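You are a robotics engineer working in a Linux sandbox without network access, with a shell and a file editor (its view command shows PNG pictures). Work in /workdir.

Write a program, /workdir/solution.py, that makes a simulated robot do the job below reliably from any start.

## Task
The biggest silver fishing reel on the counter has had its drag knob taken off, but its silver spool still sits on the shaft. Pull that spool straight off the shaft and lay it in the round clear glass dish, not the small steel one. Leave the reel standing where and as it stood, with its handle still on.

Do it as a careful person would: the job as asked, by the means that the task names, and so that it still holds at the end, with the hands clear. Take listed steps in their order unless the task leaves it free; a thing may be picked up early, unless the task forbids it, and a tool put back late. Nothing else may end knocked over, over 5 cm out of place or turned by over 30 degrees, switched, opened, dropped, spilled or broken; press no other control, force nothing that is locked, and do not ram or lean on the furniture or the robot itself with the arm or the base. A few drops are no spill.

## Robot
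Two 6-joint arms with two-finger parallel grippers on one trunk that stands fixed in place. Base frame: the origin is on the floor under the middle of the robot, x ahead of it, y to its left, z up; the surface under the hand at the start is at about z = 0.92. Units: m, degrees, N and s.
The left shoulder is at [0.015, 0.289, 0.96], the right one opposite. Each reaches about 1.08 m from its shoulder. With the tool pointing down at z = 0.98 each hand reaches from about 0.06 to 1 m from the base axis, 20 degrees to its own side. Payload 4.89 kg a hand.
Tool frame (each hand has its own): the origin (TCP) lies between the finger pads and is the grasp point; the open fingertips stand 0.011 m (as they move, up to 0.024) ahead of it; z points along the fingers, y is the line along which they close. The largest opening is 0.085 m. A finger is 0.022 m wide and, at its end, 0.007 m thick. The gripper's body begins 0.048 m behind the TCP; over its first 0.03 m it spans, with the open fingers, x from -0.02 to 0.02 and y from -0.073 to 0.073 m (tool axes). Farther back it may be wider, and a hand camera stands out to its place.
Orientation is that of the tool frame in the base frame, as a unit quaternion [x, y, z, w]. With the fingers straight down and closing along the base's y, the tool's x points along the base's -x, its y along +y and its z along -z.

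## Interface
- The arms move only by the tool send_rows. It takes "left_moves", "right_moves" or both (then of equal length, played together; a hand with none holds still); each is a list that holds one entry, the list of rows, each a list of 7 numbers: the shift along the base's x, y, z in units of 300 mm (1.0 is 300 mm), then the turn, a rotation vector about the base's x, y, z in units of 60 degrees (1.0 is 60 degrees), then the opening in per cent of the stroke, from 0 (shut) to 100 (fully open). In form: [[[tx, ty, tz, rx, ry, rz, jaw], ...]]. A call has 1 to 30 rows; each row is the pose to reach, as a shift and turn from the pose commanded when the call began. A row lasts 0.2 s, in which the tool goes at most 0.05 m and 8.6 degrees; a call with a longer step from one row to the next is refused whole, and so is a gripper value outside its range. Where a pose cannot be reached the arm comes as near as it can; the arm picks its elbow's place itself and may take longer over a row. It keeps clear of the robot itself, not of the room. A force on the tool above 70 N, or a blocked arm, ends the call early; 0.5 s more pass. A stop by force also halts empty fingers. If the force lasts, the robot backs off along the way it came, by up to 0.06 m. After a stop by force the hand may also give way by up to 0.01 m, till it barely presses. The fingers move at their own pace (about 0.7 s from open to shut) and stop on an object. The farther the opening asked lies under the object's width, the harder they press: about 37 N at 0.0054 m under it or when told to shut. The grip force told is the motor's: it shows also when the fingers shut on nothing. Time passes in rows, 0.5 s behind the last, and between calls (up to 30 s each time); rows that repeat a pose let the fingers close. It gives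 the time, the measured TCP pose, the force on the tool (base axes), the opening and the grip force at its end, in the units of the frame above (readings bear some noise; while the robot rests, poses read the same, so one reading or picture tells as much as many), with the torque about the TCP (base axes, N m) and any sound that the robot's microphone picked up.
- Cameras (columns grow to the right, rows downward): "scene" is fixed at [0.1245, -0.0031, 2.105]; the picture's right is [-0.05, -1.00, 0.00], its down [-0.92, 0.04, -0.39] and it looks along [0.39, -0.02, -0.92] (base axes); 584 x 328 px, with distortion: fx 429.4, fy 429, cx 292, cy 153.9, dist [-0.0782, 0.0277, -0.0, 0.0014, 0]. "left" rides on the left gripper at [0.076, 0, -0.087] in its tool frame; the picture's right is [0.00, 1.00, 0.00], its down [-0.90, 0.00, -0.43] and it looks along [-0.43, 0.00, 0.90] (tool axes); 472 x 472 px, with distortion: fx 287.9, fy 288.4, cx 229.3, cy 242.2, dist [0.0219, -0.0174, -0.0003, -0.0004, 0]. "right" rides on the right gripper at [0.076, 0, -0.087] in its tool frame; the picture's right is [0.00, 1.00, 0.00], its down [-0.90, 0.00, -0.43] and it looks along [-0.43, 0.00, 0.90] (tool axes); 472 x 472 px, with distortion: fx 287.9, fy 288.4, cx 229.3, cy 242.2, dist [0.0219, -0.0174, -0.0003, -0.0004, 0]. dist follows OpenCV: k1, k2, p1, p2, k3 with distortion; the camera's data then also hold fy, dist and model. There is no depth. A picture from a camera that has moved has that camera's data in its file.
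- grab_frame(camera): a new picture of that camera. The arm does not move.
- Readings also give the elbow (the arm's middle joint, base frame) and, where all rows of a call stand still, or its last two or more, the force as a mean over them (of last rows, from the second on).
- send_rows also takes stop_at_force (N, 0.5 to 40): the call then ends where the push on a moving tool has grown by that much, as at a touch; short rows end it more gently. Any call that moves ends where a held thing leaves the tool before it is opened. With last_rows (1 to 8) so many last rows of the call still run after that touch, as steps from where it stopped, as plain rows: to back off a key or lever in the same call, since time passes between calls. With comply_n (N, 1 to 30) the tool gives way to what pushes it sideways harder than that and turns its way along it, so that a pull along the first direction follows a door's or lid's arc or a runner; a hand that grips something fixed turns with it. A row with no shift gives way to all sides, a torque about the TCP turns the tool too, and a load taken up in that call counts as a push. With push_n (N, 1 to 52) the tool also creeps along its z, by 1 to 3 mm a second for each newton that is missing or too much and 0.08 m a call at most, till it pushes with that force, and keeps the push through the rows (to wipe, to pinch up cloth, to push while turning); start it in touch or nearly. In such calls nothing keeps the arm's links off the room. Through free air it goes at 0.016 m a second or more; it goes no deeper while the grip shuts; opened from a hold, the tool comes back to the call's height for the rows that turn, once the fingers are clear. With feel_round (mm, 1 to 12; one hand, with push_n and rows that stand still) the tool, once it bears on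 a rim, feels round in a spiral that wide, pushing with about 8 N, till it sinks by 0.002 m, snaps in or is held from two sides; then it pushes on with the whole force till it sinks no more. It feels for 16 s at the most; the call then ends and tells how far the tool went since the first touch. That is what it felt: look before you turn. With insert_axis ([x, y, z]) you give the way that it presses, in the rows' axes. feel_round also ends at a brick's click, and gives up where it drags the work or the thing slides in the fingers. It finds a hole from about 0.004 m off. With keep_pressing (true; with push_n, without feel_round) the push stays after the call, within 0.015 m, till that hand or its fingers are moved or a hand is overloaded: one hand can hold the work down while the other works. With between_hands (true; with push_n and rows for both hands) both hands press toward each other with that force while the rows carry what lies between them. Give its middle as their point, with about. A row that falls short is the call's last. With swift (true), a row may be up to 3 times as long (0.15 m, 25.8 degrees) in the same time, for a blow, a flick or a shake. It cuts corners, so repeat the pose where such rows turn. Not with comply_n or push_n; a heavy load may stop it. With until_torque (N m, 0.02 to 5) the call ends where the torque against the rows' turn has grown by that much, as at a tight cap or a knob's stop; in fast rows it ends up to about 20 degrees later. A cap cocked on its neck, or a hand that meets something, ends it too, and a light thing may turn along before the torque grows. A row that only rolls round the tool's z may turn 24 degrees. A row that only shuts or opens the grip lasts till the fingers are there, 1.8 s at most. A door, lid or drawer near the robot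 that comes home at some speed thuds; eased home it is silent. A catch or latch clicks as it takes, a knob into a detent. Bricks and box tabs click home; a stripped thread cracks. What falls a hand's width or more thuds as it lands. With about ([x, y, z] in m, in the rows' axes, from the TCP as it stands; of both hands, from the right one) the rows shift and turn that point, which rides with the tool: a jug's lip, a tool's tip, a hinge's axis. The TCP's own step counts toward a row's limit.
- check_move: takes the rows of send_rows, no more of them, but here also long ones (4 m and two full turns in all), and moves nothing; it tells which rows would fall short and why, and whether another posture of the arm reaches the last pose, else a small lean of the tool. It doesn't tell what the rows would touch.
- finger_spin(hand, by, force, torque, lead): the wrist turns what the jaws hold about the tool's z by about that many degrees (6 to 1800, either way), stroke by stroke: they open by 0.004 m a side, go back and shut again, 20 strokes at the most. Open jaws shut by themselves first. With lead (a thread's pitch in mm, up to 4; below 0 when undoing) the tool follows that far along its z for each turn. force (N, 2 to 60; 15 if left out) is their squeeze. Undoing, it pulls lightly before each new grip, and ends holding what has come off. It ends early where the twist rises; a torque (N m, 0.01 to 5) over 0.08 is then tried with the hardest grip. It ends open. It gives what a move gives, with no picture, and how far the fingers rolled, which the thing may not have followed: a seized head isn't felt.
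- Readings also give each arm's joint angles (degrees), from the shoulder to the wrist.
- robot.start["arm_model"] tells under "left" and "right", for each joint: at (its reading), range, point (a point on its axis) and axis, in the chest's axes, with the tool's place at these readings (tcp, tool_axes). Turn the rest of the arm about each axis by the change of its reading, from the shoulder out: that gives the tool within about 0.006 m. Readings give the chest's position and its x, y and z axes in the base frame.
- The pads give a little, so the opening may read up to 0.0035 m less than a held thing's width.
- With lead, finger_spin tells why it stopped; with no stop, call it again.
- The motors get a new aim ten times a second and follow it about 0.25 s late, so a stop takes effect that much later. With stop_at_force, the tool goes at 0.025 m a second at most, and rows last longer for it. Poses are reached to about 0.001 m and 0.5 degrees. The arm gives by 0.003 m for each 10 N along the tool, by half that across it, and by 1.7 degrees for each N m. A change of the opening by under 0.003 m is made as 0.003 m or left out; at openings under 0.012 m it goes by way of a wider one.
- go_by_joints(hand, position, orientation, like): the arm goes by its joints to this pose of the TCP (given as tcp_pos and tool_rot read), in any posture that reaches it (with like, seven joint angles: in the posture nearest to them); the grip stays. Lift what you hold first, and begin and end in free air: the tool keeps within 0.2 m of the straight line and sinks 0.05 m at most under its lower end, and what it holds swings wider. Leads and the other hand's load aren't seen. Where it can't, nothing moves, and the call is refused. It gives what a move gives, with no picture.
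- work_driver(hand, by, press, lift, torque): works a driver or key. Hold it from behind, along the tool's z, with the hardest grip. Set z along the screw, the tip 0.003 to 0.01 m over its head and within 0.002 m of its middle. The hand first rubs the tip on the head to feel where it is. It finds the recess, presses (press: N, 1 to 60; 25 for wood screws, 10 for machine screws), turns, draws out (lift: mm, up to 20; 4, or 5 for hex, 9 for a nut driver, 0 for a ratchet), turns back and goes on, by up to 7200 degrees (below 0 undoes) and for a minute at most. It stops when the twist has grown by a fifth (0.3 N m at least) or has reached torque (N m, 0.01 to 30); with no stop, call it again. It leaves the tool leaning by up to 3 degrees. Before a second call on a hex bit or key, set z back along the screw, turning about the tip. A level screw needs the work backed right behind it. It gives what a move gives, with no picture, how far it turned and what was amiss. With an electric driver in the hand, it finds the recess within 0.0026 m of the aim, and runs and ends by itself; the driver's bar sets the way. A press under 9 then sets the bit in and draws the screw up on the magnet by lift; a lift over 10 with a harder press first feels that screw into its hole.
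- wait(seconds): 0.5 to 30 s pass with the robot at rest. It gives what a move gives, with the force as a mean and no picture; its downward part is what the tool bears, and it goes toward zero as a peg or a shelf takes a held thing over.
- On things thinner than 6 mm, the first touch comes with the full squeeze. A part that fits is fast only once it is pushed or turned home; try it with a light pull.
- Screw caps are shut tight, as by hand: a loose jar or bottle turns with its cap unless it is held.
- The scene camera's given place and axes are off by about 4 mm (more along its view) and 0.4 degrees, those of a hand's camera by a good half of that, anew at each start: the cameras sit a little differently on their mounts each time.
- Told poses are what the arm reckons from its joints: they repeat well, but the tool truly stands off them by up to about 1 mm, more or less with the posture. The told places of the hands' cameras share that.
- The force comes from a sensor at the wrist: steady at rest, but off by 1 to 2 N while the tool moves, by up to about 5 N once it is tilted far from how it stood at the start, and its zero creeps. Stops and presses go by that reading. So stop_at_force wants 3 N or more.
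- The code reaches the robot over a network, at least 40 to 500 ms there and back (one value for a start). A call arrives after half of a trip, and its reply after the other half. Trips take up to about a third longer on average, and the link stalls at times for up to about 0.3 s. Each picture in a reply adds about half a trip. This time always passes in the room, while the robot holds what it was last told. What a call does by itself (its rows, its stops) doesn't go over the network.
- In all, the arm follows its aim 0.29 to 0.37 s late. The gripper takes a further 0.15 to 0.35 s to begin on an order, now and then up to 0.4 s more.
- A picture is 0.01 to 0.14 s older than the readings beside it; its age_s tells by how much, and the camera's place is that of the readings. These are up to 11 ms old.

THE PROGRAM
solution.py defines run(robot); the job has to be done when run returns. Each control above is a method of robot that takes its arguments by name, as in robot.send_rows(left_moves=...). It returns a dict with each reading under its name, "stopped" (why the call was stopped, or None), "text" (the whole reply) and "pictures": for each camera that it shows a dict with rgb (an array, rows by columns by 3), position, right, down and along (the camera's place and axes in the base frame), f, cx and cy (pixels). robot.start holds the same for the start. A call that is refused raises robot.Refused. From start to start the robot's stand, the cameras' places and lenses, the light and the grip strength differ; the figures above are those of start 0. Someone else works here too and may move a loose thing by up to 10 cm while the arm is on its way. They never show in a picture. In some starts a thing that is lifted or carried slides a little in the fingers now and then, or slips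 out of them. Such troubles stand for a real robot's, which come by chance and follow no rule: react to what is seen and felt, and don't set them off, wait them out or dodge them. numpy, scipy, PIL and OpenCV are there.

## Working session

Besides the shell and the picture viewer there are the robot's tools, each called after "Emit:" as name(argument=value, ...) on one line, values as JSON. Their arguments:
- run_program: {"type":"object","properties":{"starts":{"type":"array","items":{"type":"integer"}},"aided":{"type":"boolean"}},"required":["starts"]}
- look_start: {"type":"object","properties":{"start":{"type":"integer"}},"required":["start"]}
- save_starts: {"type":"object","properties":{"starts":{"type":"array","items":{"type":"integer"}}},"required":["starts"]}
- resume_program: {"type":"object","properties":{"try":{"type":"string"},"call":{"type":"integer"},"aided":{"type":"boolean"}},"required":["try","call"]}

Start 0 reads:
time: 0.0
left_tcp_pos: [0.4517, 0.1444, 1.2253]
left_tool_rot: [0.0, 1.0, 0.0, 0.0]
left_ft_force: [0.0, 0.0, 0.0]
left_moment: [0.0, 0.0, 0.0]
left_opening: 0.0851
left_finger_force: 0.0
left_joint angles: [18.9, -3.1, 0.0, 80.9, 77.7, 90.0, 18.9]
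left_elbow: [0.0359, 0.4208, 1.3841]
right_tcp_pos: [0.4392, -0.1794, 1.2271]
right_tool_rot: [0.0, 1.0, 0.0, 0.002]
right_ft_force: [0.0, 0.0, 0.0]
right_moment: [0.0, 0.0, 0.0]
right_opening: 0.0851
right_finger_force: 0.0
right_joint angles: [15.0, -7.3, 0.0, 84.4, 77.3, 90.0, 15.0]
right_elbow: [0.0059, -0.4269, 1.3821]
chest position: [-0.0, 0.0, 0.96]
chest axes: [[1.0, 0.0, 0.0], [0.0, 1.0, 0.0], [0.0, 0.0, 1.0]]
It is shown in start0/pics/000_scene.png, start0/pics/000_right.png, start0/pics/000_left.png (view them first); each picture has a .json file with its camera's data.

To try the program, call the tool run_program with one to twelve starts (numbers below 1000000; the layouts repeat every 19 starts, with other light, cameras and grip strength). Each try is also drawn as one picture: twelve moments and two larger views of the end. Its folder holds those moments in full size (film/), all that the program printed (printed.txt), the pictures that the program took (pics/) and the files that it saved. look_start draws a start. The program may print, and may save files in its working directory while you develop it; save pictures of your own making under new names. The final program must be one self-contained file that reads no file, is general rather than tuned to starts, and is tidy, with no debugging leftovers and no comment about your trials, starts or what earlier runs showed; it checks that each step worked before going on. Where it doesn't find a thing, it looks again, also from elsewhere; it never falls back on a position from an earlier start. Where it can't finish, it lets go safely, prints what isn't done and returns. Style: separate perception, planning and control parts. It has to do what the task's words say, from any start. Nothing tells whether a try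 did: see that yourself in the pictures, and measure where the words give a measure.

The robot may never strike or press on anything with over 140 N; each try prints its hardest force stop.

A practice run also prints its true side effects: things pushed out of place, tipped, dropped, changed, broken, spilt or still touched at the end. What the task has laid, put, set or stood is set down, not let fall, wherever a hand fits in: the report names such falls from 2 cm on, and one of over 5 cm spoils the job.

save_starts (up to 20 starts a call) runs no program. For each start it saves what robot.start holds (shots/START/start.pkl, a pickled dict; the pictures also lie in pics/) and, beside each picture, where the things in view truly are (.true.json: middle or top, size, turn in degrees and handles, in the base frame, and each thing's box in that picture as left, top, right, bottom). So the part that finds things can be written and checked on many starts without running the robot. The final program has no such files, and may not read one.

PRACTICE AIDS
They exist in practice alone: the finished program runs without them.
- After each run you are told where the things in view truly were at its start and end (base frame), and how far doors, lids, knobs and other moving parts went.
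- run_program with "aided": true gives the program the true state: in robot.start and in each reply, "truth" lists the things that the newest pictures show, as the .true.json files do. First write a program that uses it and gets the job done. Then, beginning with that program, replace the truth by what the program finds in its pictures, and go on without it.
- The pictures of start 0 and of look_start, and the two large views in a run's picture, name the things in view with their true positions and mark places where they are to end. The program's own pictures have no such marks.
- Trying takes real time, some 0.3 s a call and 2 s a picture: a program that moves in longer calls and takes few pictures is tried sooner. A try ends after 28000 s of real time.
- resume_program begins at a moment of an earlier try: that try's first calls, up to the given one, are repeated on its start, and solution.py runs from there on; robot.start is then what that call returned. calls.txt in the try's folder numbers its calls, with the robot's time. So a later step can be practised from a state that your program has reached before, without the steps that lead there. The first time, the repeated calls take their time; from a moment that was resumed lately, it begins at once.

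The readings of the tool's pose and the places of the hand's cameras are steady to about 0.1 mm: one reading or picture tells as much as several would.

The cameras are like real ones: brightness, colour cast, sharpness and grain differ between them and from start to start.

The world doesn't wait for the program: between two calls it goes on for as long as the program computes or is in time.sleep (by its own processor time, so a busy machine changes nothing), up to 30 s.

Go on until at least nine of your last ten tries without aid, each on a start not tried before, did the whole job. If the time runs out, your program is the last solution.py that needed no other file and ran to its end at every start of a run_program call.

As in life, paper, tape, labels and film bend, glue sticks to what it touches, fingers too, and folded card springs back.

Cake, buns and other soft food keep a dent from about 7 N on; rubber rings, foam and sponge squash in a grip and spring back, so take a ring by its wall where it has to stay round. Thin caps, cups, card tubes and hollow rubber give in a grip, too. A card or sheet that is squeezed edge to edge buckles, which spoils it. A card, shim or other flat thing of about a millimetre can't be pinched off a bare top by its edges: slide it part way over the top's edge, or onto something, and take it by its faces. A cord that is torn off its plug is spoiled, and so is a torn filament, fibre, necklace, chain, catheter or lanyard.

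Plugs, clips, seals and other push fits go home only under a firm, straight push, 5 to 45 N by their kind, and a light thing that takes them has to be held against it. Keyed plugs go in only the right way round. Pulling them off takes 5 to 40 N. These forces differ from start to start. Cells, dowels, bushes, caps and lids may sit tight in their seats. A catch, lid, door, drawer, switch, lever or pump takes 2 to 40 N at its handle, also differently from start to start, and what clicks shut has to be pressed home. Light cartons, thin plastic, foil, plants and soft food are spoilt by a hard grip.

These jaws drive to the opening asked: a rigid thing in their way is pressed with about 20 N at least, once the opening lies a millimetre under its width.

```bash
cd /workdir; ls -laR . | head -50; cat start0/pics/*.json; nproc; free -g; python3 -V; pip list 2>/dev/null
```

```text
.:
total 16
drwxr-xr-x  4 agent agent 4096 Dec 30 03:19 .
drwxr-xr-x 22 root  root  4096 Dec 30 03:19 ..
drwxr-xr-x  2 agent agent 4096 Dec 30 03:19 pics
drwxr-xr-x  3 agent agent 4096 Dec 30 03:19 start0

./pics:
total 8
drwxr-xr-x 2 agent agent 4096 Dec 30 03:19 .
drwxr-xr-x 4 agent agent 4096 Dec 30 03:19 ..

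./start0:
total 12
drwxr-xr-x 3 agent agent 4096 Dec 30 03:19 .
drwxr-xr-x 4 agent agent 4096 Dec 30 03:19 ..
drwxr-xr-x 2 agent agent 4096 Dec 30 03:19 pics

./start0/pics:
total 884
drwxr-xr-x 2 agent agent   4096 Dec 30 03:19 .
drwxr-xr-x 3 agent agent   4096 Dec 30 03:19 ..
-rw-r--r-- 1 agent agent    273 Jan  1  1970 000_left.json
-rw-r--r-- 1 agent agent 263278 Jan  1  1970 000_left.png
-rw-r--r-- 1 agent agent    276 Jan  1  1970 000_right.json
-rw-r--r-- 1 agent agent 336966 Jan  1  1970 000_right.png
-rw-r--r-- 1 agent agent    274 Jan  1  1970 000_scene.json
-rw-r--r-- 1 agent agent 275577 Jan  1  1970 000_scene.png
{"position": [0.3766, 0.1451, 1.312], "right": [0.0001, 1.0, 0.001], "down": [0.9034, -0.0005, 0.4289], "along": [0.4289, 0.0009, -0.9034], "f": 287.9, "cx": 229.3, "cy": 242.2, "fy": 288.4, "dist": [0.0219, -0.0174, -0.0003, -0.0004, 0], "model": "radial", "age_s": 0.038}{"position": [0.3633, -0.1801, 1.3145], "right": [0.0003, 1.0, 0.0011], "down": [0.9019, -0.0008, 0.4319], "along": [0.4319, 0.0009, -0.9019], "f": 287.9, "cx": 229.3, "cy": 242.2, "fy": 288.4, "dist": [0.0219, -0.0174, -0.0003, -0.0004, 0], "model": "radial", "age_s": 0.046}{"position": [0.1245, -0.0031, 2.105], "right": [-0.0452, -0.999, 0.0], "down": [-0.9204, 0.0416, -0.3889], "along": [0.3885, -0.0176, -0.9213], "f": 429.4, "cx": 292.0, "cy": 153.9, "fy": 429.0, "dist": [-0.0782, 0.0277, -0.0, 0.0014, 0], "model": "radial", "age_s": 0.043}2
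               total        used        free      shared  buff/cache   available
Mem:               3           0           3           0           0           3
Swap:              0           0           0
Python 3.13.15
```

View /workdir/start0/pics/000_scene.png

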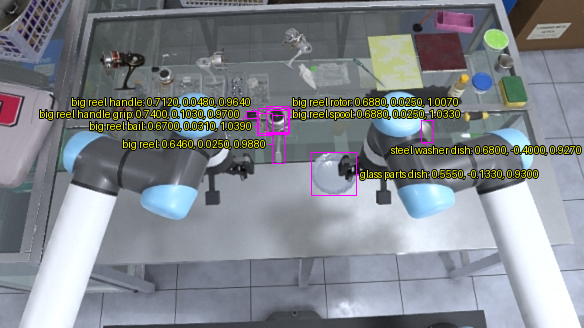

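View /workdir/start0/pics/000_right.png

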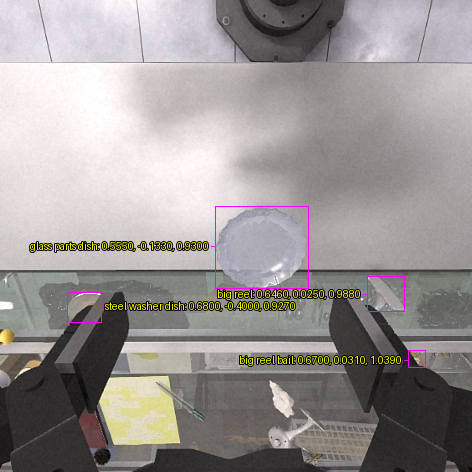

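View /workdir/start0/pics/000_left.png

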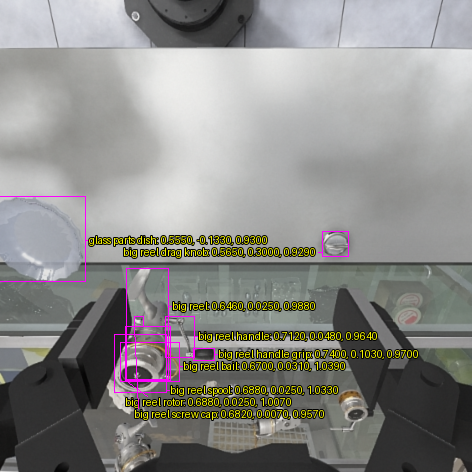

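Emit:
save_starts(starts=[0,1,2,3,4,5,6,7,8,9,10,11,12,13,14,15,16,17,18])

```text
shots/0: start.pkl, pics/000_scene.true.json, pics/000_right.true.json, pics/000_left.true.json
shots/1: start.pkl, pics/000_scene.true.json, pics/000_right.true.json, pics/000_left.true.json
shots/2: start.pkl, pics/000_scene.true.json, pics/000_right.true.json, pics/000_left.true.json
shots/3: start.pkl, pics/000_scene.true.json, pics/000_right.true.json, pics/000_left.true.json
shots/4: start.pkl, pics/000_scene.true.json, pics/000_right.true.json, pics/000_left.true.json
shots/5: start.pkl, pics/000_scene.true.json, pics/000_right.true.json, pics/000_left.true.json
shots/6: start.pkl, pics/000_scene.true.json, pics/000_right.true.json, pics/000_left.true.json
shots/7: start.pkl, pics/000_scene.true.json, pics/000_right.true.json, pics/000_left.true.json
shots/8: start.pkl, pics/000_scene.true.json, pics/000_right.true.json, pics/000_left.true.json
shots/9: start.pkl, pics/000_scene.true.json, pics/000_right.true.json, pics/000_left.true.json
shots/10: start.pkl, pics/000_scene.true.json, pics/000_right.true.json, pics/000_left.true.json
shots/11: start.pkl, pics/000_scene.true.json, pics/000_right.true.json, pics/000_left.true.json
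shots/12: start.pkl, pics/000_scene.true.json, pics/000_right.true.json, pics/000_left.true.json
shots/13: start.pkl, pics/000_scene.true.json, pics/000_right.true.json, pics/000_left.true.json
shots/14: start.pkl, pics/000_scene.true.json, pics/000_right.true.json, pics/000_left.true.json
shots/15: start.pkl, pics/000_scene.true.json, pics/000_right.true.json, pics/000_left.true.json
shots/16: start.pkl, pics/000_scene.true.json, pics/000_right.true.json, pics/000_left.true.json
shots/17: start.pkl, pics/000_scene.true.json, pics/000_right.true.json, pics/000_left.true.json
shots/18: start.pkl, pics/000_scene.true.json, pics/000_right.true.json, pics/000_left.true.json
```

```bash
cd /workdir; ls shots/0 shots/0/pics; cat shots/0/pics/000_scene.true.json; echo; cat shots/0/pics/000_left.true.json; python3 -c "
import pickle
d=pickle.load(open('shots/0/start.pkl','rb'))
for k,v in d.items():
    if k=='pictures':
        for c,p in v.items():
            print(c,{a:(b if a!='rgb' else b.shape) for a,b in p.items()})
    else: print(k,repr(v))
"; python3 -c "
import cv2,scipy,numpy,PIL;print(cv2.__version__,scipy.__version__,numpy.__version__,PIL.__version__)
import importlib
for m in ['matplotlib','sklearn','torch','skimage','numba']:
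    try: importlib.import_module(m); print(m,'ok')
    except Exception as e: print(m,'no')
"
```

```text
shots/0:
pics
start.pkl

shots/0/pics:
000_left.json
000_left.png
000_left.true.json
000_right.json
000_right.png
000_right.true.json
000_scene.json
000_scene.png
000_scene.true.json
{"time_s": 0.0, "things": [{"name": "big reel", "centre": [0.646, 0.025, 0.988], "size": [0.038, 0.127, 0.136], "yaw": -90.0, "tilt": 0, "foot_top_z": [0.92, 1.056], "box": [272, 115, 284, 163]}, {"name": "big reel bail", "centre": [0.67, 0.031, 1.039], "handles": [[0.655, 0.062, 1.045]], "moves": "turns", "axis": [0.74, 0.68, 0.0], "pivot": [0.688, 0.025, 1.027], "now": -0.0, "shut_open": [0.0, 140.0], "box": [258, 108, 289, 133]}, {"name": "glass parts dish", "centre": [0.555, -0.133, 0.93], "size": [0.132, 0.129, 0.02], "yaw": -90.0, "tilt": 0, "foot_top_z": [0.92, 0.94], "box": [311, 152, 356, 195]}, {"name": "big reel spool", "centre": [0.688, 0.025, 1.033], "size": [0.058, 0.058, 0.047], "yaw": -90.0, "tilt": 0, "foot_top_z": [1.009, 1.056], "box": [266, 106, 288, 132]}, {"name": "big reel rotor", "centre": [0.688, 0.025, 1.007], "moves": "turns", "axis": [0.0, 0.0, -1.0], "pivot": [0.688, 0.025, 1.004], "now": -4.5, "shut_open": [0.0, 360.0], "box": [266, 110, 288, 134]}, {"name": "big reel drag knob", "centre": [0.565, 0.3, 0.929], "size": [0.038, 0.038, 0.018], "yaw": -90.0, "tilt": 0, "foot_top_z": [0.92, 0.938]}, {"name": "big reel handle", "centre": [0.712, 0.048, 0.964], "size": [0.012, 0.071, 0.073], "yaw": 180.0, "tilt": 90, "foot_top_z": [0.95, 0.978], "box": [257, 113, 272, 135]}, {"name": "big reel screw cap", "centre": [0.682, 0.007, 0.957], "size": [0.016, 0.016, 0.021], "yaw": -1.0, "tilt": 90, "foot_top_z": [0.949, 0.966]}, {"name": "big reel handle grip", "centre":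 [0.74, 0.103, 0.97], "handles": [[0.739, 0.104, 0.97]], "moves": "turns", "axis": [0.0, 1.0, 0.0], "pivot": [0.739, 0.09, 0.97], "now": 1.5, "shut_open": [0.0, 360.0], "box": [246, 111, 257, 118]}, {"name": "steel washer dish", "centre": [0.68, -0.4, 0.927], "size": [0.092, 0.09, 0.014], "yaw": -90.0, "tilt": 0, "foot_top_z": [0.92, 0.934], "box": [421, 120, 433, 142]}]}
{"time_s": 0.0, "things": [{"name": "big reel", "centre": [0.646, 0.025, 0.988], "size": [0.038, 0.127, 0.136], "yaw": -90.0, "tilt": 0, "foot_top_z": [0.92, 1.056], "box": [126, 268, 168, 379]}, {"name": "big reel bail", "centre": [0.67, 0.031, 1.039], "handles": [[0.655, 0.062, 1.045]], "moves": "turns", "axis": [0.74, 0.68, 0.0], "pivot": [0.688, 0.025, 1.027], "now": -0.0, "shut_open": [0.0, 140.0], "box": [120, 342, 179, 381]}, {"name": "glass parts dish", "centre": [0.555, -0.133, 0.93], "size": [0.132, 0.129, 0.02], "yaw": -90.0, "tilt": 0, "foot_top_z": [0.92, 0.94], "box": [-14, 196, 85, 281]}, {"name": "big reel spool", "centre": [0.688, 0.025, 1.033], "size": [0.058, 0.058, 0.047], "yaw": -90.0, "tilt": 0, "foot_top_z": [1.009, 1.056], "box": [114, 334, 166, 392]}, {"name": "big reel rotor", "centre": [0.688, 0.025, 1.007], "moves": "turns", "axis": [0.0, 0.0, -1.0], "pivot": [0.688, 0.025, 1.004], "now": -4.5, "shut_open": [0.0, 360.0], "box": [125, 326, 170, 380]}, {"name": "big reel drag knob", "centre": [0.565, 0.3, 0.929], "size": [0.038, 0.038, 0.018], "yaw": -90.0, "tilt": 0, "foot_top_z": [0.92, 0.938], "box": [322, 231, 348, 256]}, {"name": "big reel handle", "centre": [0.712, 0.048, 0.964], "size": [0.012, 0.071, 0.073], "yaw": 180.0, "tilt": 90, "foot_top_z": [0.95, 0.978], "box": [165, 316, 194, 357]}, {"name": "big reel screw cap", "centre": [0.682, 0.007, 0.957], "size": [0.016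, 0.016, 0.021], "yaw": -1.0, "tilt": 90, "foot_top_z": [0.949, 0.966], "box": [134, 316, 143, 326]}, {"name": "big reel handle grip", "centre": [0.74, 0.103, 0.97], "handles": [[0.739, 0.104, 0.97]], "moves": "turns", "axis": [0.0, 1.0, 0.0], "pivot": [0.739, 0.09, 0.97], "now": 1.5, "shut_open": [0.0, 360.0], "box": [193, 348, 214, 360]}, {"name": "steel washer dish", "centre": [0.68, -0.4, 0.927], "size": [0.092, 0.09, 0.014], "yaw": -90.0, "tilt": 0, "foot_top_z": [0.92, 0.934]}]}stopped None
text 'time: 0.0\nleft_tcp_pos: [0.4517, 0.1444, 1.2253]\nleft_tool_rot: [0.0, 1.0, 0.0, 0.0]\nleft_ft_force: [0.0, 0.0, 0.0]\nleft_moment: [0.0, 0.0, 0.0]\nleft_opening: 0.0851\nleft_finger_force: 0.0\nleft_joint angles: [18.9, -3.1, 0.0, 80.9, 77.7, 90.0, 18.9]\nleft_elbow: [0.0359, 0.4208, 1.3841]\nright_tcp_pos: [0.4392, -0.1794, 1.2271]\nright_tool_rot: [0.0, 1.0, 0.0, 0.002]\nright_ft_force: [0.0, 0.0, 0.0]\nright_moment: [0.0, 0.0, 0.0]\nright_opening: 0.0851\nright_finger_force: 0.0\nright_joint angles: [15.0, -7.3, 0.0, 84.4, 77.3, 90.0, 15.0]\nright_elbow: [0.0059, -0.4269, 1.3821]\nchest position: [-0.0, 0.0, 0.96]\nchest axes: [[1.0, 0.0, 0.0], [0.0, 1.0, 0.0], [0.0, 0.0, 1.0]]'
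time 0.0
left_tcp_pos [0.4517, 0.1444, 1.2253]
left_tool_rot [0.0, 1.0, 0.0, 0.0]
left_ft_force [0.0, 0.0, 0.0]
left_moment [0.0, 0.0, 0.0]
left_opening 0.0851
left_finger_force 0.0
left_joint angles [18.9, -3.1, 0.0, 80.9, 77.7, 90.0, 18.9]
left_elbow [0.0359, 0.4208, 1.3841]
right_tcp_pos [0.4392, -0.1794, 1.2271]
right_tool_rot [0.0, 1.0, 0.0, 0.002]
right_ft_force [0.0, 0.0, 0.0]
right_moment [0.0, 0.0, 0.0]
right_opening 0.0851
right_finger_force 0.0
right_joint angles [15.0, -7.3, 0.0, 84.4, 77.3, 90.0, 15.0]
right_elbow [0.0059, -0.4269, 1.3821]
chest position [-0.0, 0.0, 0.96]
chest axes [[1.0, 0.0, 0.0], [0.0, 1.0, 0.0], [0.0, 0.0, 1.0]]
scene {'position': array([ 0.1245, -0.0031,  2.105 ]), 'right': array([-0.0452, -0.999 ,  0.    ]), 'down': array([-0.9204,  0.0416, -0.3889]), 'along': array([ 0.3885, -0.0176, -0.9213]), 'f': 429.4, 'cx': 292.0, 'cy': 153.9, 'fy': 429.0, 'dist': array([-0.0782,  0.0277, -0.    ,  0.0014,  0.    ]), 'model': 'radial', 'age_s': 0.043, 'rgb': (328, 584, 3)}
right {'position': array([ 0.3633, -0.1801,  1.3145]), 'right': array([3.0e-04, 1.0e+00, 1.1e-03]), 'down': array([ 9.019e-01, -8.000e-04,  4.319e-01]), 'along': array([ 4.319e-01,  9.000e-04, -9.019e-01]), 'f': 287.9, 'cx': 229.3, 'cy': 242.2, 'fy': 288.4, 'dist': array([ 0.0219, -0.0174, -0.0003, -0.0004,  0.    ]), 'model': 'radial', 'age_s': 0.046, 'rgb': (472, 472, 3)}
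left {'position': array([0.3766, 0.1451, 1.312 ]), 'right': array([1.e-04, 1.e+00, 1.e-03]), 'down': array([ 9.034e-01, -5.000e-04,  4.289e-01]), 'along': array([ 4.289e-01,  9.000e-04, -9.034e-01]), 'f': 287.9, 'cx': 229.3, 'cy': 242.2, 'fy': 288.4, 'dist': array([ 0.0219, -0.0174, -0.0003, -0.0004,  0.    ]), 'model': 'radial', 'age_s': 0.038, 'rgb': (472, 472, 3)}
arm_model {'left': {'at': [18.88, -3.1, 0.0, 80.88, 77.74, 89.99, 18.91], 'range': [[-170.0, 170.0], [-95.0, 112.0], [0.0, 0.0], [2.0, 164.0], [-66.0, 273.0], [-170.0, 170.0], [-175.0, 175.0]], 'point': [[0.06, 0.42, 0.0], [0.0153, 0.2894, 0.0], [0.0153, 0.2894, 0.0], [0.036, 0.4208, 0.4244], [0.3985, 0.2968, 0.5074], [0.3574, 0.1767, 0.5074], [0.4519, 0.1443, 0.4073]], 'axis': [[0.0, 0.0, -1.0], [0.3236, 0.9462, 0.0], [0.0, 0.0, 0.0], [0.3236, 0.9462, 0.0], [-0.3236, -0.9462, 0.0], [0.9462, -0.3236, -0.0006], [0.0006, 0.0, 1.0]], 'slides': [False, False, False, False, False, False, False], 'tcp': [0.4518, 0.1443, 0.2653], 'tool_axes': [[-1.0, -0.0005, 0.0006], [-0.0005, 1.0, 0.0], [-0.0006, 0.0, -1.0]]}, 'right': {'at': [15.05, -7.3, 0.0, 84.44, 77.29, 90.03, 15.03], 'range': [[-170.0, 170.0], [-95.0, 112.0], [0.0, 0.0], [2.0, 164.0], [-66.0, 273.0], [-170.0, 170.0], [-175.0, 175.0]], 'point': [[0.06, -0.42, 0.0], [0.0242, -0.2867, 0.0], [0.0242, -0.2867, 0.0], [0.006, -0.4273, 0.4216], [0.3751, -0.3281, 0.5088], [0.3421, -0.2054, 0.5088], [0.439, -0.1794, 0.409]], 'axis': [[0.0, 0.0, 1.0], [-0.2596, 0.9657, 0.0], [0.0, 0.0, 0.0], [-0.2596, 0.9657, 0.0], [0.2596, -0.9657, 0.0], [-0.9657, -0.2596, -0.0026], [0.0027, 0.0002, -1.0]], 'slides': [False, False, False, False, False, False, False], 'tcp': [0.4393, -0.1794, 0.267], 'tool_axes': [[-1.0, -0.0003, -0.0027], [-0.0003, 1.0, 0.0002], [0.0027, 0.0002, -1.0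]]}}
4.12.0 1.16.1 2.3.5 12.3.0
matplotlib no
sklearn no
torch no
skimage no
numba no
```

```bash
cd /workdir; python3 -c "
import json,pickle
for s in range(19):
    t={x['name']:x for x in json.load(open(f'shots/{s}/pics/000_scene.true.json'))['things']}
    d=pickle.load(open(f'shots/{s}/start.pkl','rb'))
    print('==',s,d['left_tcp_pos'],d['right_tcp_pos'],d['pictures']['scene']['position'],d['pictures']['scene']['rgb'].shape,d['pictures']['left']['rgb'].shape,d['pictures']['left']['f'], d['chest position'])
    for n,x in t.items():
        if n in('big reel screw cap','big reel handle'): continue
        print('   ',n,x['centre'],x.get('size',''),x.get('yaw',''),x.get('foot_top_z',''),x.get('now',''),x.get('axis',''),x.get('handles',''))
"
python3 -c "
from PIL import Image
for k in range(2):
    im=Image.new('RGB',(584*3,328*4))
    for i in range(12):
        s=k*12+i
        if s>18: break
        a=Image.open(f'shots/{s}/pics/000_scene.png').resize((584,328))
        im.paste(a,(584*(i%3),328*(i//3)))
    im.save(f'/tmp/sc{k}.png')
"
```

```text
== 0 [0.4517, 0.1444, 1.2253] [0.4392, -0.1794, 1.2271] [ 0.1245 -0.0031  2.105 ] (328, 584, 3) (472, 472, 3) 287.9 [-0.0, 0.0, 0.96]
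    big reel [0.646, 0.025, 0.988] [0.038, 0.127, 0.136] -90.0 [0.92, 1.056]   
    big reel bail [0.67, 0.031, 1.039]    -0.0 [0.74, 0.68, 0.0] [[0.655, 0.062, 1.045]]
    glass parts dish [0.555, -0.133, 0.93] [0.132, 0.129, 0.02] -90.0 [0.92, 0.94]   
    big reel spool [0.688, 0.025, 1.033] [0.058, 0.058, 0.047] -90.0 [1.009, 1.056]   
    big reel rotor [0.688, 0.025, 1.007]    -4.5 [0.0, 0.0, -1.0] 
    big reel drag knob [0.565, 0.3, 0.929] [0.038, 0.038, 0.018] -90.0 [0.92, 0.938]   
    big reel handle grip [0.74, 0.103, 0.97]    1.5 [0.0, 1.0, 0.0] [[0.739, 0.104, 0.97]]
    steel washer dish [0.68, -0.4, 0.927] [0.092, 0.09, 0.014] -90.0 [0.92, 0.934]   
== 1 [0.5021, 0.249, 1.2229] [0.4464, -0.1609, 1.2217] [ 0.3323 -0.0662  1.7952] (328, 584, 3) (472, 472, 3) 287.9 [0.0, 0.0, 0.9599]
    big reel [0.696, 0.075, 0.988] [0.038, 0.127, 0.136] -90.0 [0.92, 1.056]   
    big reel bail [0.72, 0.081, 1.039]    -0.0 [0.74, 0.68, 0.0] [[0.705, 0.112, 1.045]]
    big reel drag knob [0.615, 0.35, 0.929] [0.038, 0.038, 0.018] -90.0 [0.92, 0.938]   
    glass parts dish [0.605, -0.083, 0.93] [0.132, 0.129, 0.02] -90.0 [0.92, 0.94]   
    big reel spool [0.738, 0.075, 1.033] [0.058, 0.058, 0.047] -90.0 [1.009, 1.056]   
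    big reel rotor [0.738, 0.075, 1.007]    -4.5 [0.0, 0.0, -1.0] 
    big reel handle grip [0.79, 0.153, 0.97]    1.5 [0.0, 1.0, 0.0] [[0.789, 0.154, 0.97]]
== 2 [0.3653, 0.1322, 1.278] [0.5401, -0.2479, 1.1979] [ 0.2302 -0.0376  1.8096] (328, 584, 3) (472, 472, 3) 287.9 [-0.0001, -0.0001, 0.9602]
    big reel [0.646, 0.075, 0.988] [0.038, 0.127, 0.136] -90.0 [0.92, 1.056]   
    glass parts dish [0.555, -0.083, 0.93] [0.132, 0.129, 0.02] -90.0 [0.92, 0.94]   
    brass shim washer [0.692, -0.362, 0.924] [0.011, 0.011, 0.001] -90.0 [0.924, 0.925]   
    steel washer dish [0.68, -0.35, 0.927] [0.092, 0.09, 0.014] -90.0 [0.92, 0.934]   
    big reel bail [0.67, 0.081, 1.039]    -0.0 [0.74, 0.68, 0.0] [[0.655, 0.112, 1.045]]
    big reel spool [0.688, 0.075, 1.033] [0.058, 0.058, 0.047] -90.0 [1.009, 1.056]   
    big reel rotor [0.688, 0.075, 1.007]    -4.5 [0.0, 0.0, -1.0] 
    big reel anti-reverse switch [0.714, 0.072, 0.967]    0.0 [0.0, 0.0, 1.0] 
    toothbrush [0.66, -0.58, 0.928] [0.19, 0.015, 0.017] -93.0 [0.92, 0.937]   [[0.662, -0.542, 0.924]]
== 3 [0.3738, 0.1037, 1.2782] [0.4257, -0.2088, 1.246] [ 0.2956 -0.1507  1.7974] (328, 584, 3) (472, 472, 3) 287.9 [-0.0001, -0.0, 0.9599]
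    big reel [0.646, 0.025, 0.988] [0.038, 0.127, 0.136] -90.0 [0.92, 1.056]   
    glass parts dish [0.555, -0.133, 0.93] [0.132, 0.129, 0.02] -90.0 [0.92, 0.94]   
    big reel bail [0.67, 0.031, 1.039]    -0.0 [0.74, 0.68, 0.0] [[0.655, 0.062, 1.045]]
    big reel spool [0.688, 0.025, 1.033] [0.058, 0.058, 0.047] -90.0 [1.009, 1.056]   
    big reel rotor [0.688, 0.025, 1.007]    -4.5 [0.0, 0.0, -1.0] 
    big reel drag knob [0.565, 0.3, 0.929] [0.038, 0.038, 0.018] -90.0 [0.92, 0.938]   
== 4 [0.4343, 0.1914, 1.2323] [0.427, -0.2062, 1.2613] [ 0.3816 -0.172   1.8151] (328, 584, 3) (472, 472, 3) 287.9 [0.0002, 0.0001, 0.9601]
    big reel [0.696, 0.075, 0.988] [0.038, 0.127, 0.136] -90.0 [0.92, 1.056]   
    big reel bail [0.72, 0.081, 1.039]    -0.0 [0.74, 0.68, 0.0] [[0.705, 0.112, 1.045]]
    big reel spool [0.738, 0.075, 1.033] [0.058, 0.058, 0.047] -90.0 [1.009, 1.056]   
    big reel drag knob [0.615, 0.35, 0.929] [0.038, 0.038, 0.018] -90.0 [0.92, 0.938]   
    big reel rotor [0.738, 0.075, 1.007]    -4.5 [0.0, 0.0, -1.0] 
    glass parts dish [0.605, -0.083, 0.93] [0.132, 0.129, 0.02] -90.0 [0.92, 0.94]   
    big reel handle grip [0.79, 0.153, 0.97]    1.5 [0.0, 1.0, 0.0] [[0.79, 0.154, 0.97]]
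== 5 [0.438, 0.1805, 1.2359] [0.3544, -0.1589, 1.2953] [ 0.2403 -0.0459  1.8129] (328, 584, 3) (472, 472, 3) 287.9 [0.0, 0.0001, 0.9601]
    big reel [0.646, 0.075, 0.988] [0.038, 0.127, 0.136] -90.0 [0.92, 1.056]   
    big reel bail [0.67, 0.081, 1.039]    -0.0 [0.74, 0.68, 0.0] [[0.655, 0.112, 1.045]]
    big reel spool [0.688, 0.075, 1.033] [0.058, 0.058, 0.047] -90.0 [1.009, 1.056]   
    big reel rotor [0.688, 0.075, 1.007]    -4.5 [0.0, 0.0, -1.0] 
    big reel drag knob [0.565, 0.35, 0.929] [0.038, 0.038, 0.018] -90.0 [0.92, 0.938]   
    big reel handle grip [0.74, 0.153, 0.97]    1.5 [0.0, 1.0, 0.0] [[0.739, 0.154, 0.97]]
    glass parts dish [0.555, -0.083, 0.93] [0.132, 0.129, 0.02] -90.0 [0.92, 0.94]   
== 6 [0.4462, 0.1605, 1.2467] [0.4388, -0.1798, 1.251] [0.2402 0.0069 1.7759] (328, 584, 3) (472, 472, 3) 287.9 [-0.0002, 0.0002, 0.9601]
    big reel [0.646, 0.025, 0.988] [0.038, 0.127, 0.136] -90.0 [0.92, 1.056]   
    big reel bail [0.67, 0.031, 1.039]    -0.0 [0.74, 0.68, 0.0] [[0.655, 0.062, 1.045]]
    glass parts dish [0.555, -0.133, 0.93] [0.132, 0.129, 0.02] -90.0 [0.92, 0.94]   
    big reel spool [0.688, 0.025, 1.033] [0.058, 0.058, 0.047] -90.0 [1.009, 1.056]   
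    big reel rotor [0.688, 0.025, 1.007]    -4.5 [0.0, 0.0, -1.0] 
    big reel drag knob [0.565, 0.3, 0.929] [0.038, 0.038, 0.018] -90.0 [0.92, 0.938]   
    big reel handle grip [0.74, 0.103, 0.97]    1.5 [0.0, 1.0, 0.0] [[0.739, 0.104, 0.97]]
== 7 [0.4951, 0.2628, 1.2382] [0.3728, -0.1072, 1.2948] [0.3547 0.1323 1.8637] (328, 584, 3) (472, 472, 3) 287.9 [-0.0001, 0.0001, 0.96]
    big reel [0.696, 0.075, 0.988] [0.038, 0.127, 0.136] -90.0 [0.92, 1.056]   
    big reel drag knob [0.615, 0.35, 0.929] [0.038, 0.038, 0.018] -90.0 [0.92, 0.938]   
    big reel bail [0.72, 0.081, 1.039]    -0.0 [0.74, 0.68, 0.0] [[0.705, 0.112, 1.045]]
    big reel spool [0.738, 0.075, 1.033] [0.058, 0.058, 0.047] -90.0 [1.009, 1.056]   
    big reel rotor [0.738, 0.075, 1.007]    -4.5 [0.0, 0.0, -1.0] 
    big reel handle grip [0.79, 0.153, 0.97]    1.5 [0.0, 1.0, 0.0] [[0.79, 0.154, 0.97]]
    glass parts dish [0.605, -0.083, 0.93] [0.132, 0.129, 0.02] -90.0 [0.92, 0.94]   
== 8 [0.4454, 0.1627, 1.2357] [0.3613, -0.1409, 1.2802] [ 0.7228 -0.4736  1.5995] (328, 584, 3) (472, 472, 3) 287.9 [-0.0, 0.0, 0.9599]
    big reel [0.646, 0.075, 0.988] [0.038, 0.127, 0.136] -90.0 [0.92, 1.056]   
    big reel bail [0.67, 0.081, 1.039]    -0.0 [0.74, 0.68, 0.0] [[0.655, 0.112, 1.045]]
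    big reel spool [0.688, 0.075, 1.033] [0.058, 0.058, 0.047] -90.0 [1.009, 1.056]   
    big reel rotor [0.688, 0.075, 1.007]    -4.5 [0.0, 0.0, -1.0] 
    big reel drag knob [0.565, 0.35, 0.929] [0.038, 0.038, 0.018] -90.0 [0.92, 0.938]   
    big reel handle grip [0.74, 0.153, 0.97]    1.5 [0.0, 1.0, 0.0] [[0.739, 0.154, 0.97]]
    glass parts dish [0.555, -0.083, 0.93] [0.132, 0.129, 0.02] -90.0 [0.92, 0.94]   
== 9 [0.5205, 0.2083, 1.192] [0.5312, -0.3036, 1.1891] [0.6304 0.5455 1.5138] (328, 584, 3) (472, 472, 3) 287.9 [0.0, 0.0001, 0.9602]
    big reel [0.646, 0.025, 0.988] [0.038, 0.127, 0.136] -90.0 [0.92, 1.056]   
    big reel bail [0.67, 0.031, 1.039]    -0.0 [0.74, 0.68, 0.0] [[0.655, 0.062, 1.045]]
    big reel drag knob [0.565, 0.3, 0.929] [0.038, 0.038, 0.018] -90.0 [0.92, 0.938]   
    big reel spool [0.688, 0.025, 1.033] [0.058, 0.058, 0.047] -90.0 [1.009, 1.056]   
    big reel rotor [0.688, 0.025, 1.007]    -4.5 [0.0, 0.0, -1.0] 
    brass shim washer [0.692, -0.412, 0.924] [0.011, 0.011, 0.001] -90.0 [0.924, 0.925]   
    glass parts dish [0.555, -0.133, 0.93] [0.132, 0.129, 0.02] -90.0 [0.92, 0.94]   
    steel washer dish [0.68, -0.4, 0.927] [0.092, 0.09, 0.014] -90.0 [0.92, 0.934]   
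    big reel handle grip [0.74, 0.103, 0.97]    1.5 [0.0, 1.0, 0.0] [[0.739, 0.104, 0.97]]
    big reel anti-reverse switch [0.714, 0.022, 0.967]    0.0 [0.0, 0.0, 1.0] 
    reel oil bottle cap [0.81, -0.54, 1.018] [0.022, 0.022, 0.016] -90.0 [1.01, 1.026]   
    toothbrush [0.66, -0.63, 0.928] [0.19, 0.015, 0.017] -93.0 [0.92, 0.937]   [[0.662, -0.592, 0.924]]
== 10 [0.3519, 0.1656, 1.2948] [0.5032, -0.2462, 1.238] [ 0.3235 -0.048   1.8839] (328, 584, 3) (472, 472, 3) 287.9 [0.0, -0.0, 0.9601]
    big reel [0.696, 0.075, 0.988] [0.038, 0.127, 0.136] -90.0 [0.92, 1.056]   
    glass parts dish [0.605, -0.083, 0.93] [0.132, 0.129, 0.02] -90.0 [0.92, 0.94]   
    brass shim washer [0.742, -0.362, 0.924] [0.011, 0.011, 0.001] -90.0 [0.924, 0.925]   
    steel washer dish [0.73, -0.35, 0.927] [0.092, 0.09, 0.014] -90.0 [0.92, 0.934]   
    big reel bail [0.72, 0.081, 1.039]    -0.0 [0.74, 0.68, 0.0] [[0.705, 0.112, 1.045]]
    big reel spool [0.738, 0.075, 1.033] [0.058, 0.058, 0.047] -90.0 [1.009, 1.056]   
== 11 [0.4837, 0.2833, 1.1994] [0.4536, -0.1378, 1.2286] [0.2726 0.0457 1.8192] (328, 584, 3) (472, 472, 3) 287.9 [-0.0001, -0.0002, 0.9599]
    big reel [0.646, 0.075, 0.988] [0.038, 0.127, 0.136] -90.0 [0.92, 1.056]   
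    big reel drag knob [0.565, 0.35, 0.929] [0.038, 0.038, 0.018] -90.0 [0.92, 0.938]   
    big reel bail [0.67, 0.081, 1.039]    -0.0 [0.74, 0.68, 0.0] [[0.655, 0.112, 1.045]]
    glass parts dish [0.555, -0.083, 0.93] [0.132, 0.129, 0.02] -90.0 [0.92, 0.94]   
    big reel spool [0.688, 0.075, 1.033] [0.058, 0.058, 0.047] -90.0 [1.009, 1.056]   
    big reel rotor [0.688, 0.075, 1.007]    -4.5 [0.0, 0.0, -1.0] 
    big reel handle grip [0.74, 0.153, 0.97]    1.5 [0.0, 1.0, 0.0] [[0.74, 0.154, 0.97]]
    steel washer dish [0.68, -0.35, 0.927] [0.092, 0.09, 0.014] -90.0 [0.92, 0.934]   
== 12 [0.4238, 0.2135, 1.275] [0.45, -0.148, 1.2305] [0.3265 0.2141 1.7866] (328, 584, 3) (472, 472, 3) 287.9 [0.0001, 0.0, 0.9601]
    big reel [0.646, 0.075, 0.988] [0.038, 0.127, 0.136] -90.0 [0.92, 1.056]   
    glass parts dish [0.555, -0.083, 0.93] [0.132, 0.129, 0.02] -90.0 [0.92, 0.94]   
    big reel bail [0.67, 0.081, 1.039]    -0.0 [0.74, 0.68, 0.0] [[0.655, 0.112, 1.045]]
    big reel spool [0.688, 0.075, 1.033] [0.058, 0.058, 0.047] -90.0 [1.009, 1.056]   
    big reel rotor [0.688, 0.075, 1.007]    -4.5 [0.0, 0.0, -1.0] 
    big reel drag knob [0.565, 0.35, 0.929] [0.038, 0.038, 0.018] -90.0 [0.92, 0.938]   
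    steel washer dish [0.68, -0.35, 0.927] [0.092, 0.09, 0.014] -90.0 [0.92, 0.934]   
    big reel handle grip [0.74, 0.153, 0.97]    1.5 [0.0, 1.0, 0.0] [[0.74, 0.154, 0.97]]
== 13 [0.3508, 0.1664, 1.2893] [0.3588, -0.1476, 1.2897] [0.5803 0.5365 1.6201] (328, 584, 3) (472, 472, 3) 287.9 [0.0, 0.0002, 0.96]
    big reel [0.646, 0.075, 0.988] [0.038, 0.127, 0.136] -90.0 [0.92, 1.056]   
    big reel bail [0.67, 0.081, 1.039]    -0.0 [0.74, 0.68, 0.0] [[0.655, 0.112, 1.045]]
    glass parts dish [0.555, -0.083, 0.93] [0.132, 0.129, 0.02] -90.0 [0.92, 0.94]   
    big reel spool [0.688, 0.075, 1.033] [0.058, 0.058, 0.047] -90.0 [1.009, 1.056]   
    big reel rotor [0.688, 0.075, 1.007]    -4.5 [0.0, 0.0, -1.0] 
== 14 [0.366, 0.1285, 1.2878] [0.5513, -0.264, 1.1963] [ 0.2869 -0.1042  1.8391] (328, 584, 3) (472, 472, 3) 287.9 [0.0001, -0.0002, 0.9601]
    big reel [0.646, 0.075, 0.988] [0.038, 0.127, 0.136] -90.0 [0.92, 1.056]   
    brass shim washer [0.692, -0.362, 0.924] [0.011, 0.011, 0.001] -90.0 [0.924, 0.925]   
    steel washer dish [0.68, -0.35, 0.927] [0.092, 0.09, 0.014] -90.0 [0.92, 0.934]   
    glass parts dish [0.555, -0.083, 0.93] [0.132, 0.129, 0.02] -90.0 [0.92, 0.94]   
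    big reel bail [0.67, 0.081, 1.039]    -0.0 [0.74, 0.68, 0.0] [[0.655, 0.112, 1.045]]
    big reel spool [0.688, 0.075, 1.033] [0.058, 0.058, 0.047] -90.0 [1.009, 1.056]   
    big reel rotor [0.688, 0.075, 1.007]    -4.5 [0.0, 0.0, -1.0] 
    toothbrush [0.66, -0.58, 0.928] [0.19, 0.015, 0.017] -93.0 [0.92, 0.937]   [[0.662, -0.542, 0.924]]
    cross screwdriver [0.73, -0.58, 0.932] [0.153, 0.025, 0.023] -86.0 [0.92, 0.943]   [[0.727, -0.538, 0.931]]
    ballpoint pen [0.903, -0.228, 0.925] [0.139, 0.009, 0.01] -142.0 [0.92, 0.931]   
== 15 [0.5064, 0.2406, 1.2186] [0.4313, -0.197, 1.2406] [0.2935 0.0457 1.8093] (328, 584, 3) (472, 472, 3) 287.9 [0.0, 0.0, 0.9601]
    big reel [0.646, 0.075, 0.988] [0.038, 0.127, 0.136] -90.0 [0.92, 1.056]   
    big reel bail [0.67, 0.081, 1.039]    -0.0 [0.74, 0.68, 0.0] [[0.655, 0.112, 1.045]]
    big reel spool [0.688, 0.075, 1.033] [0.058, 0.058, 0.047] -90.0 [1.009, 1.056]   
    big reel drag knob [0.565, 0.35, 0.929] [0.038, 0.038, 0.018] -90.0 [0.92, 0.938]   
    big reel rotor [0.688, 0.075, 1.007]    -4.5 [0.0, 0.0, -1.0] 
    big reel handle grip [0.74, 0.153, 0.97]    1.5 [0.0, 1.0, 0.0] [[0.74, 0.154, 0.97]]
    glass parts dish [0.555, -0.083, 0.93] [0.132, 0.129, 0.02] -90.0 [0.92, 0.94]   
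    brass shim washer [0.692, -0.362, 0.924] [0.011, 0.011, 0.001] -90.0 [0.924, 0.925]   
    steel washer dish [0.68, -0.35, 0.927] [0.092, 0.09, 0.014] -90.0 [0.92, 0.934]   
== 16 [0.3618, 0.14, 1.2844] [0.5189, -0.2116, 1.2107] [ 0.2228 -0.0657  1.8002] (328, 584, 3) (472, 472, 3) 287.9 [-0.0001, 0.0, 0.9601]
    big reel [0.646, 0.075, 0.988] [0.038, 0.127, 0.136] -90.0 [0.92, 1.056]   
    glass parts dish [0.555, -0.083, 0.93] [0.132, 0.129, 0.02] -90.0 [0.92, 0.94]   
    brass shim washer [0.692, -0.362, 0.924] [0.011, 0.011, 0.001] -90.0 [0.924, 0.925]   
    steel washer dish [0.68, -0.35, 0.927] [0.092, 0.09, 0.014] -90.0 [0.92, 0.934]   
    big reel bail [0.67, 0.081, 1.039]    -0.0 [0.74, 0.68, 0.0] [[0.655, 0.112, 1.045]]
    big reel spool [0.688, 0.075, 1.033] [0.058, 0.058, 0.047] -90.0 [1.009, 1.056]   
    big reel rotor [0.688, 0.075, 1.007]    -4.5 [0.0, 0.0, -1.0] 
== 17 [0.4443, 0.1658, 1.2519] [0.3494, -0.169, 1.2826] [0.2439 0.0238 1.8102] (328, 584, 3) (472, 472, 3) 287.9 [0.0001, -0.0002, 0.9599]
    big reel [0.646, 0.075, 0.988] [0.038, 0.127, 0.136] -90.0 [0.92, 1.056]   
    big reel bail [0.67, 0.081, 1.039]    -0.0 [0.74, 0.68, 0.0] [[0.655, 0.112, 1.045]]
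    big reel spool [0.688, 0.075, 1.033] [0.058, 0.058, 0.047] -90.0 [1.009, 1.056]   
    big reel rotor [0.688, 0.075, 1.007]    -4.5 [0.0, 0.0, -1.0] 
    big reel drag knob [0.565, 0.35, 0.929] [0.038, 0.038, 0.018] -90.0 [0.92, 0.938]   
    big reel handle grip [0.74, 0.153, 0.97]    1.5 [0.0, 1.0, 0.0] [[0.739, 0.154, 0.97]]
    glass parts dish [0.555, -0.083, 0.93] [0.132, 0.129, 0.02] -90.0 [0.92, 0.94]   
== 18 [0.4299, 0.2018, 1.2482] [0.5635, -0.2678, 1.1979] [ 1.0361 -0.8053  1.6561] (328, 584, 3) (472, 472, 3) 287.9 [-0.0001, 0.0, 0.9601]
    big reel [0.646, 0.075, 0.988] [0.038, 0.127, 0.136] -90.0 [0.92, 1.056]   
    brass shim washer [0.692, -0.362, 0.924] [0.011, 0.011, 0.001] -90.0 [0.924, 0.925]   
    steel washer dish [0.68, -0.35, 0.927] [0.092, 0.09, 0.014] -90.0 [0.92, 0.934]   
    glass parts dish [0.555, -0.083, 0.93] [0.132, 0.129, 0.02] -90.0 [0.92, 0.94]   
    big reel bail [0.67, 0.081, 1.039]    -0.0 [0.74, 0.68, 0.0] [[0.655, 0.112, 1.045]]
    big reel spool [0.688, 0.075, 1.033] [0.058, 0.058, 0.047] -90.0 [1.009, 1.056]   
    big reel rotor [0.688, 0.075, 1.007]    -4.5 [0.0, 0.0, -1.0] 
    big reel drag knob [0.565, 0.35, 0.929] [0.038, 0.038, 0.018] -90.0 [0.92, 0.938]   
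    toothbrush [0.66, -0.58, 0.928] [0.19, 0.015, 0.017] -93.0 [0.92, 0.937]   [[0.662, -0.542, 0.924]]
    big reel handle grip [0.74, 0.153, 0.97]    1.5 [0.0, 1.0, 0.0] [[0.74, 0.154, 0.97]]
    ballpoint pen [0.903, -0.228, 0.925] [0.139, 0.009, 0.01] -142.0 [0.92, 0.931]   
    cross screwdriver [0.73, -0.58, 0.932] [0.153, 0.025, 0.023] -86.0 [0.92, 0.943]   [[0.727, -0.538, 0.931]]
```

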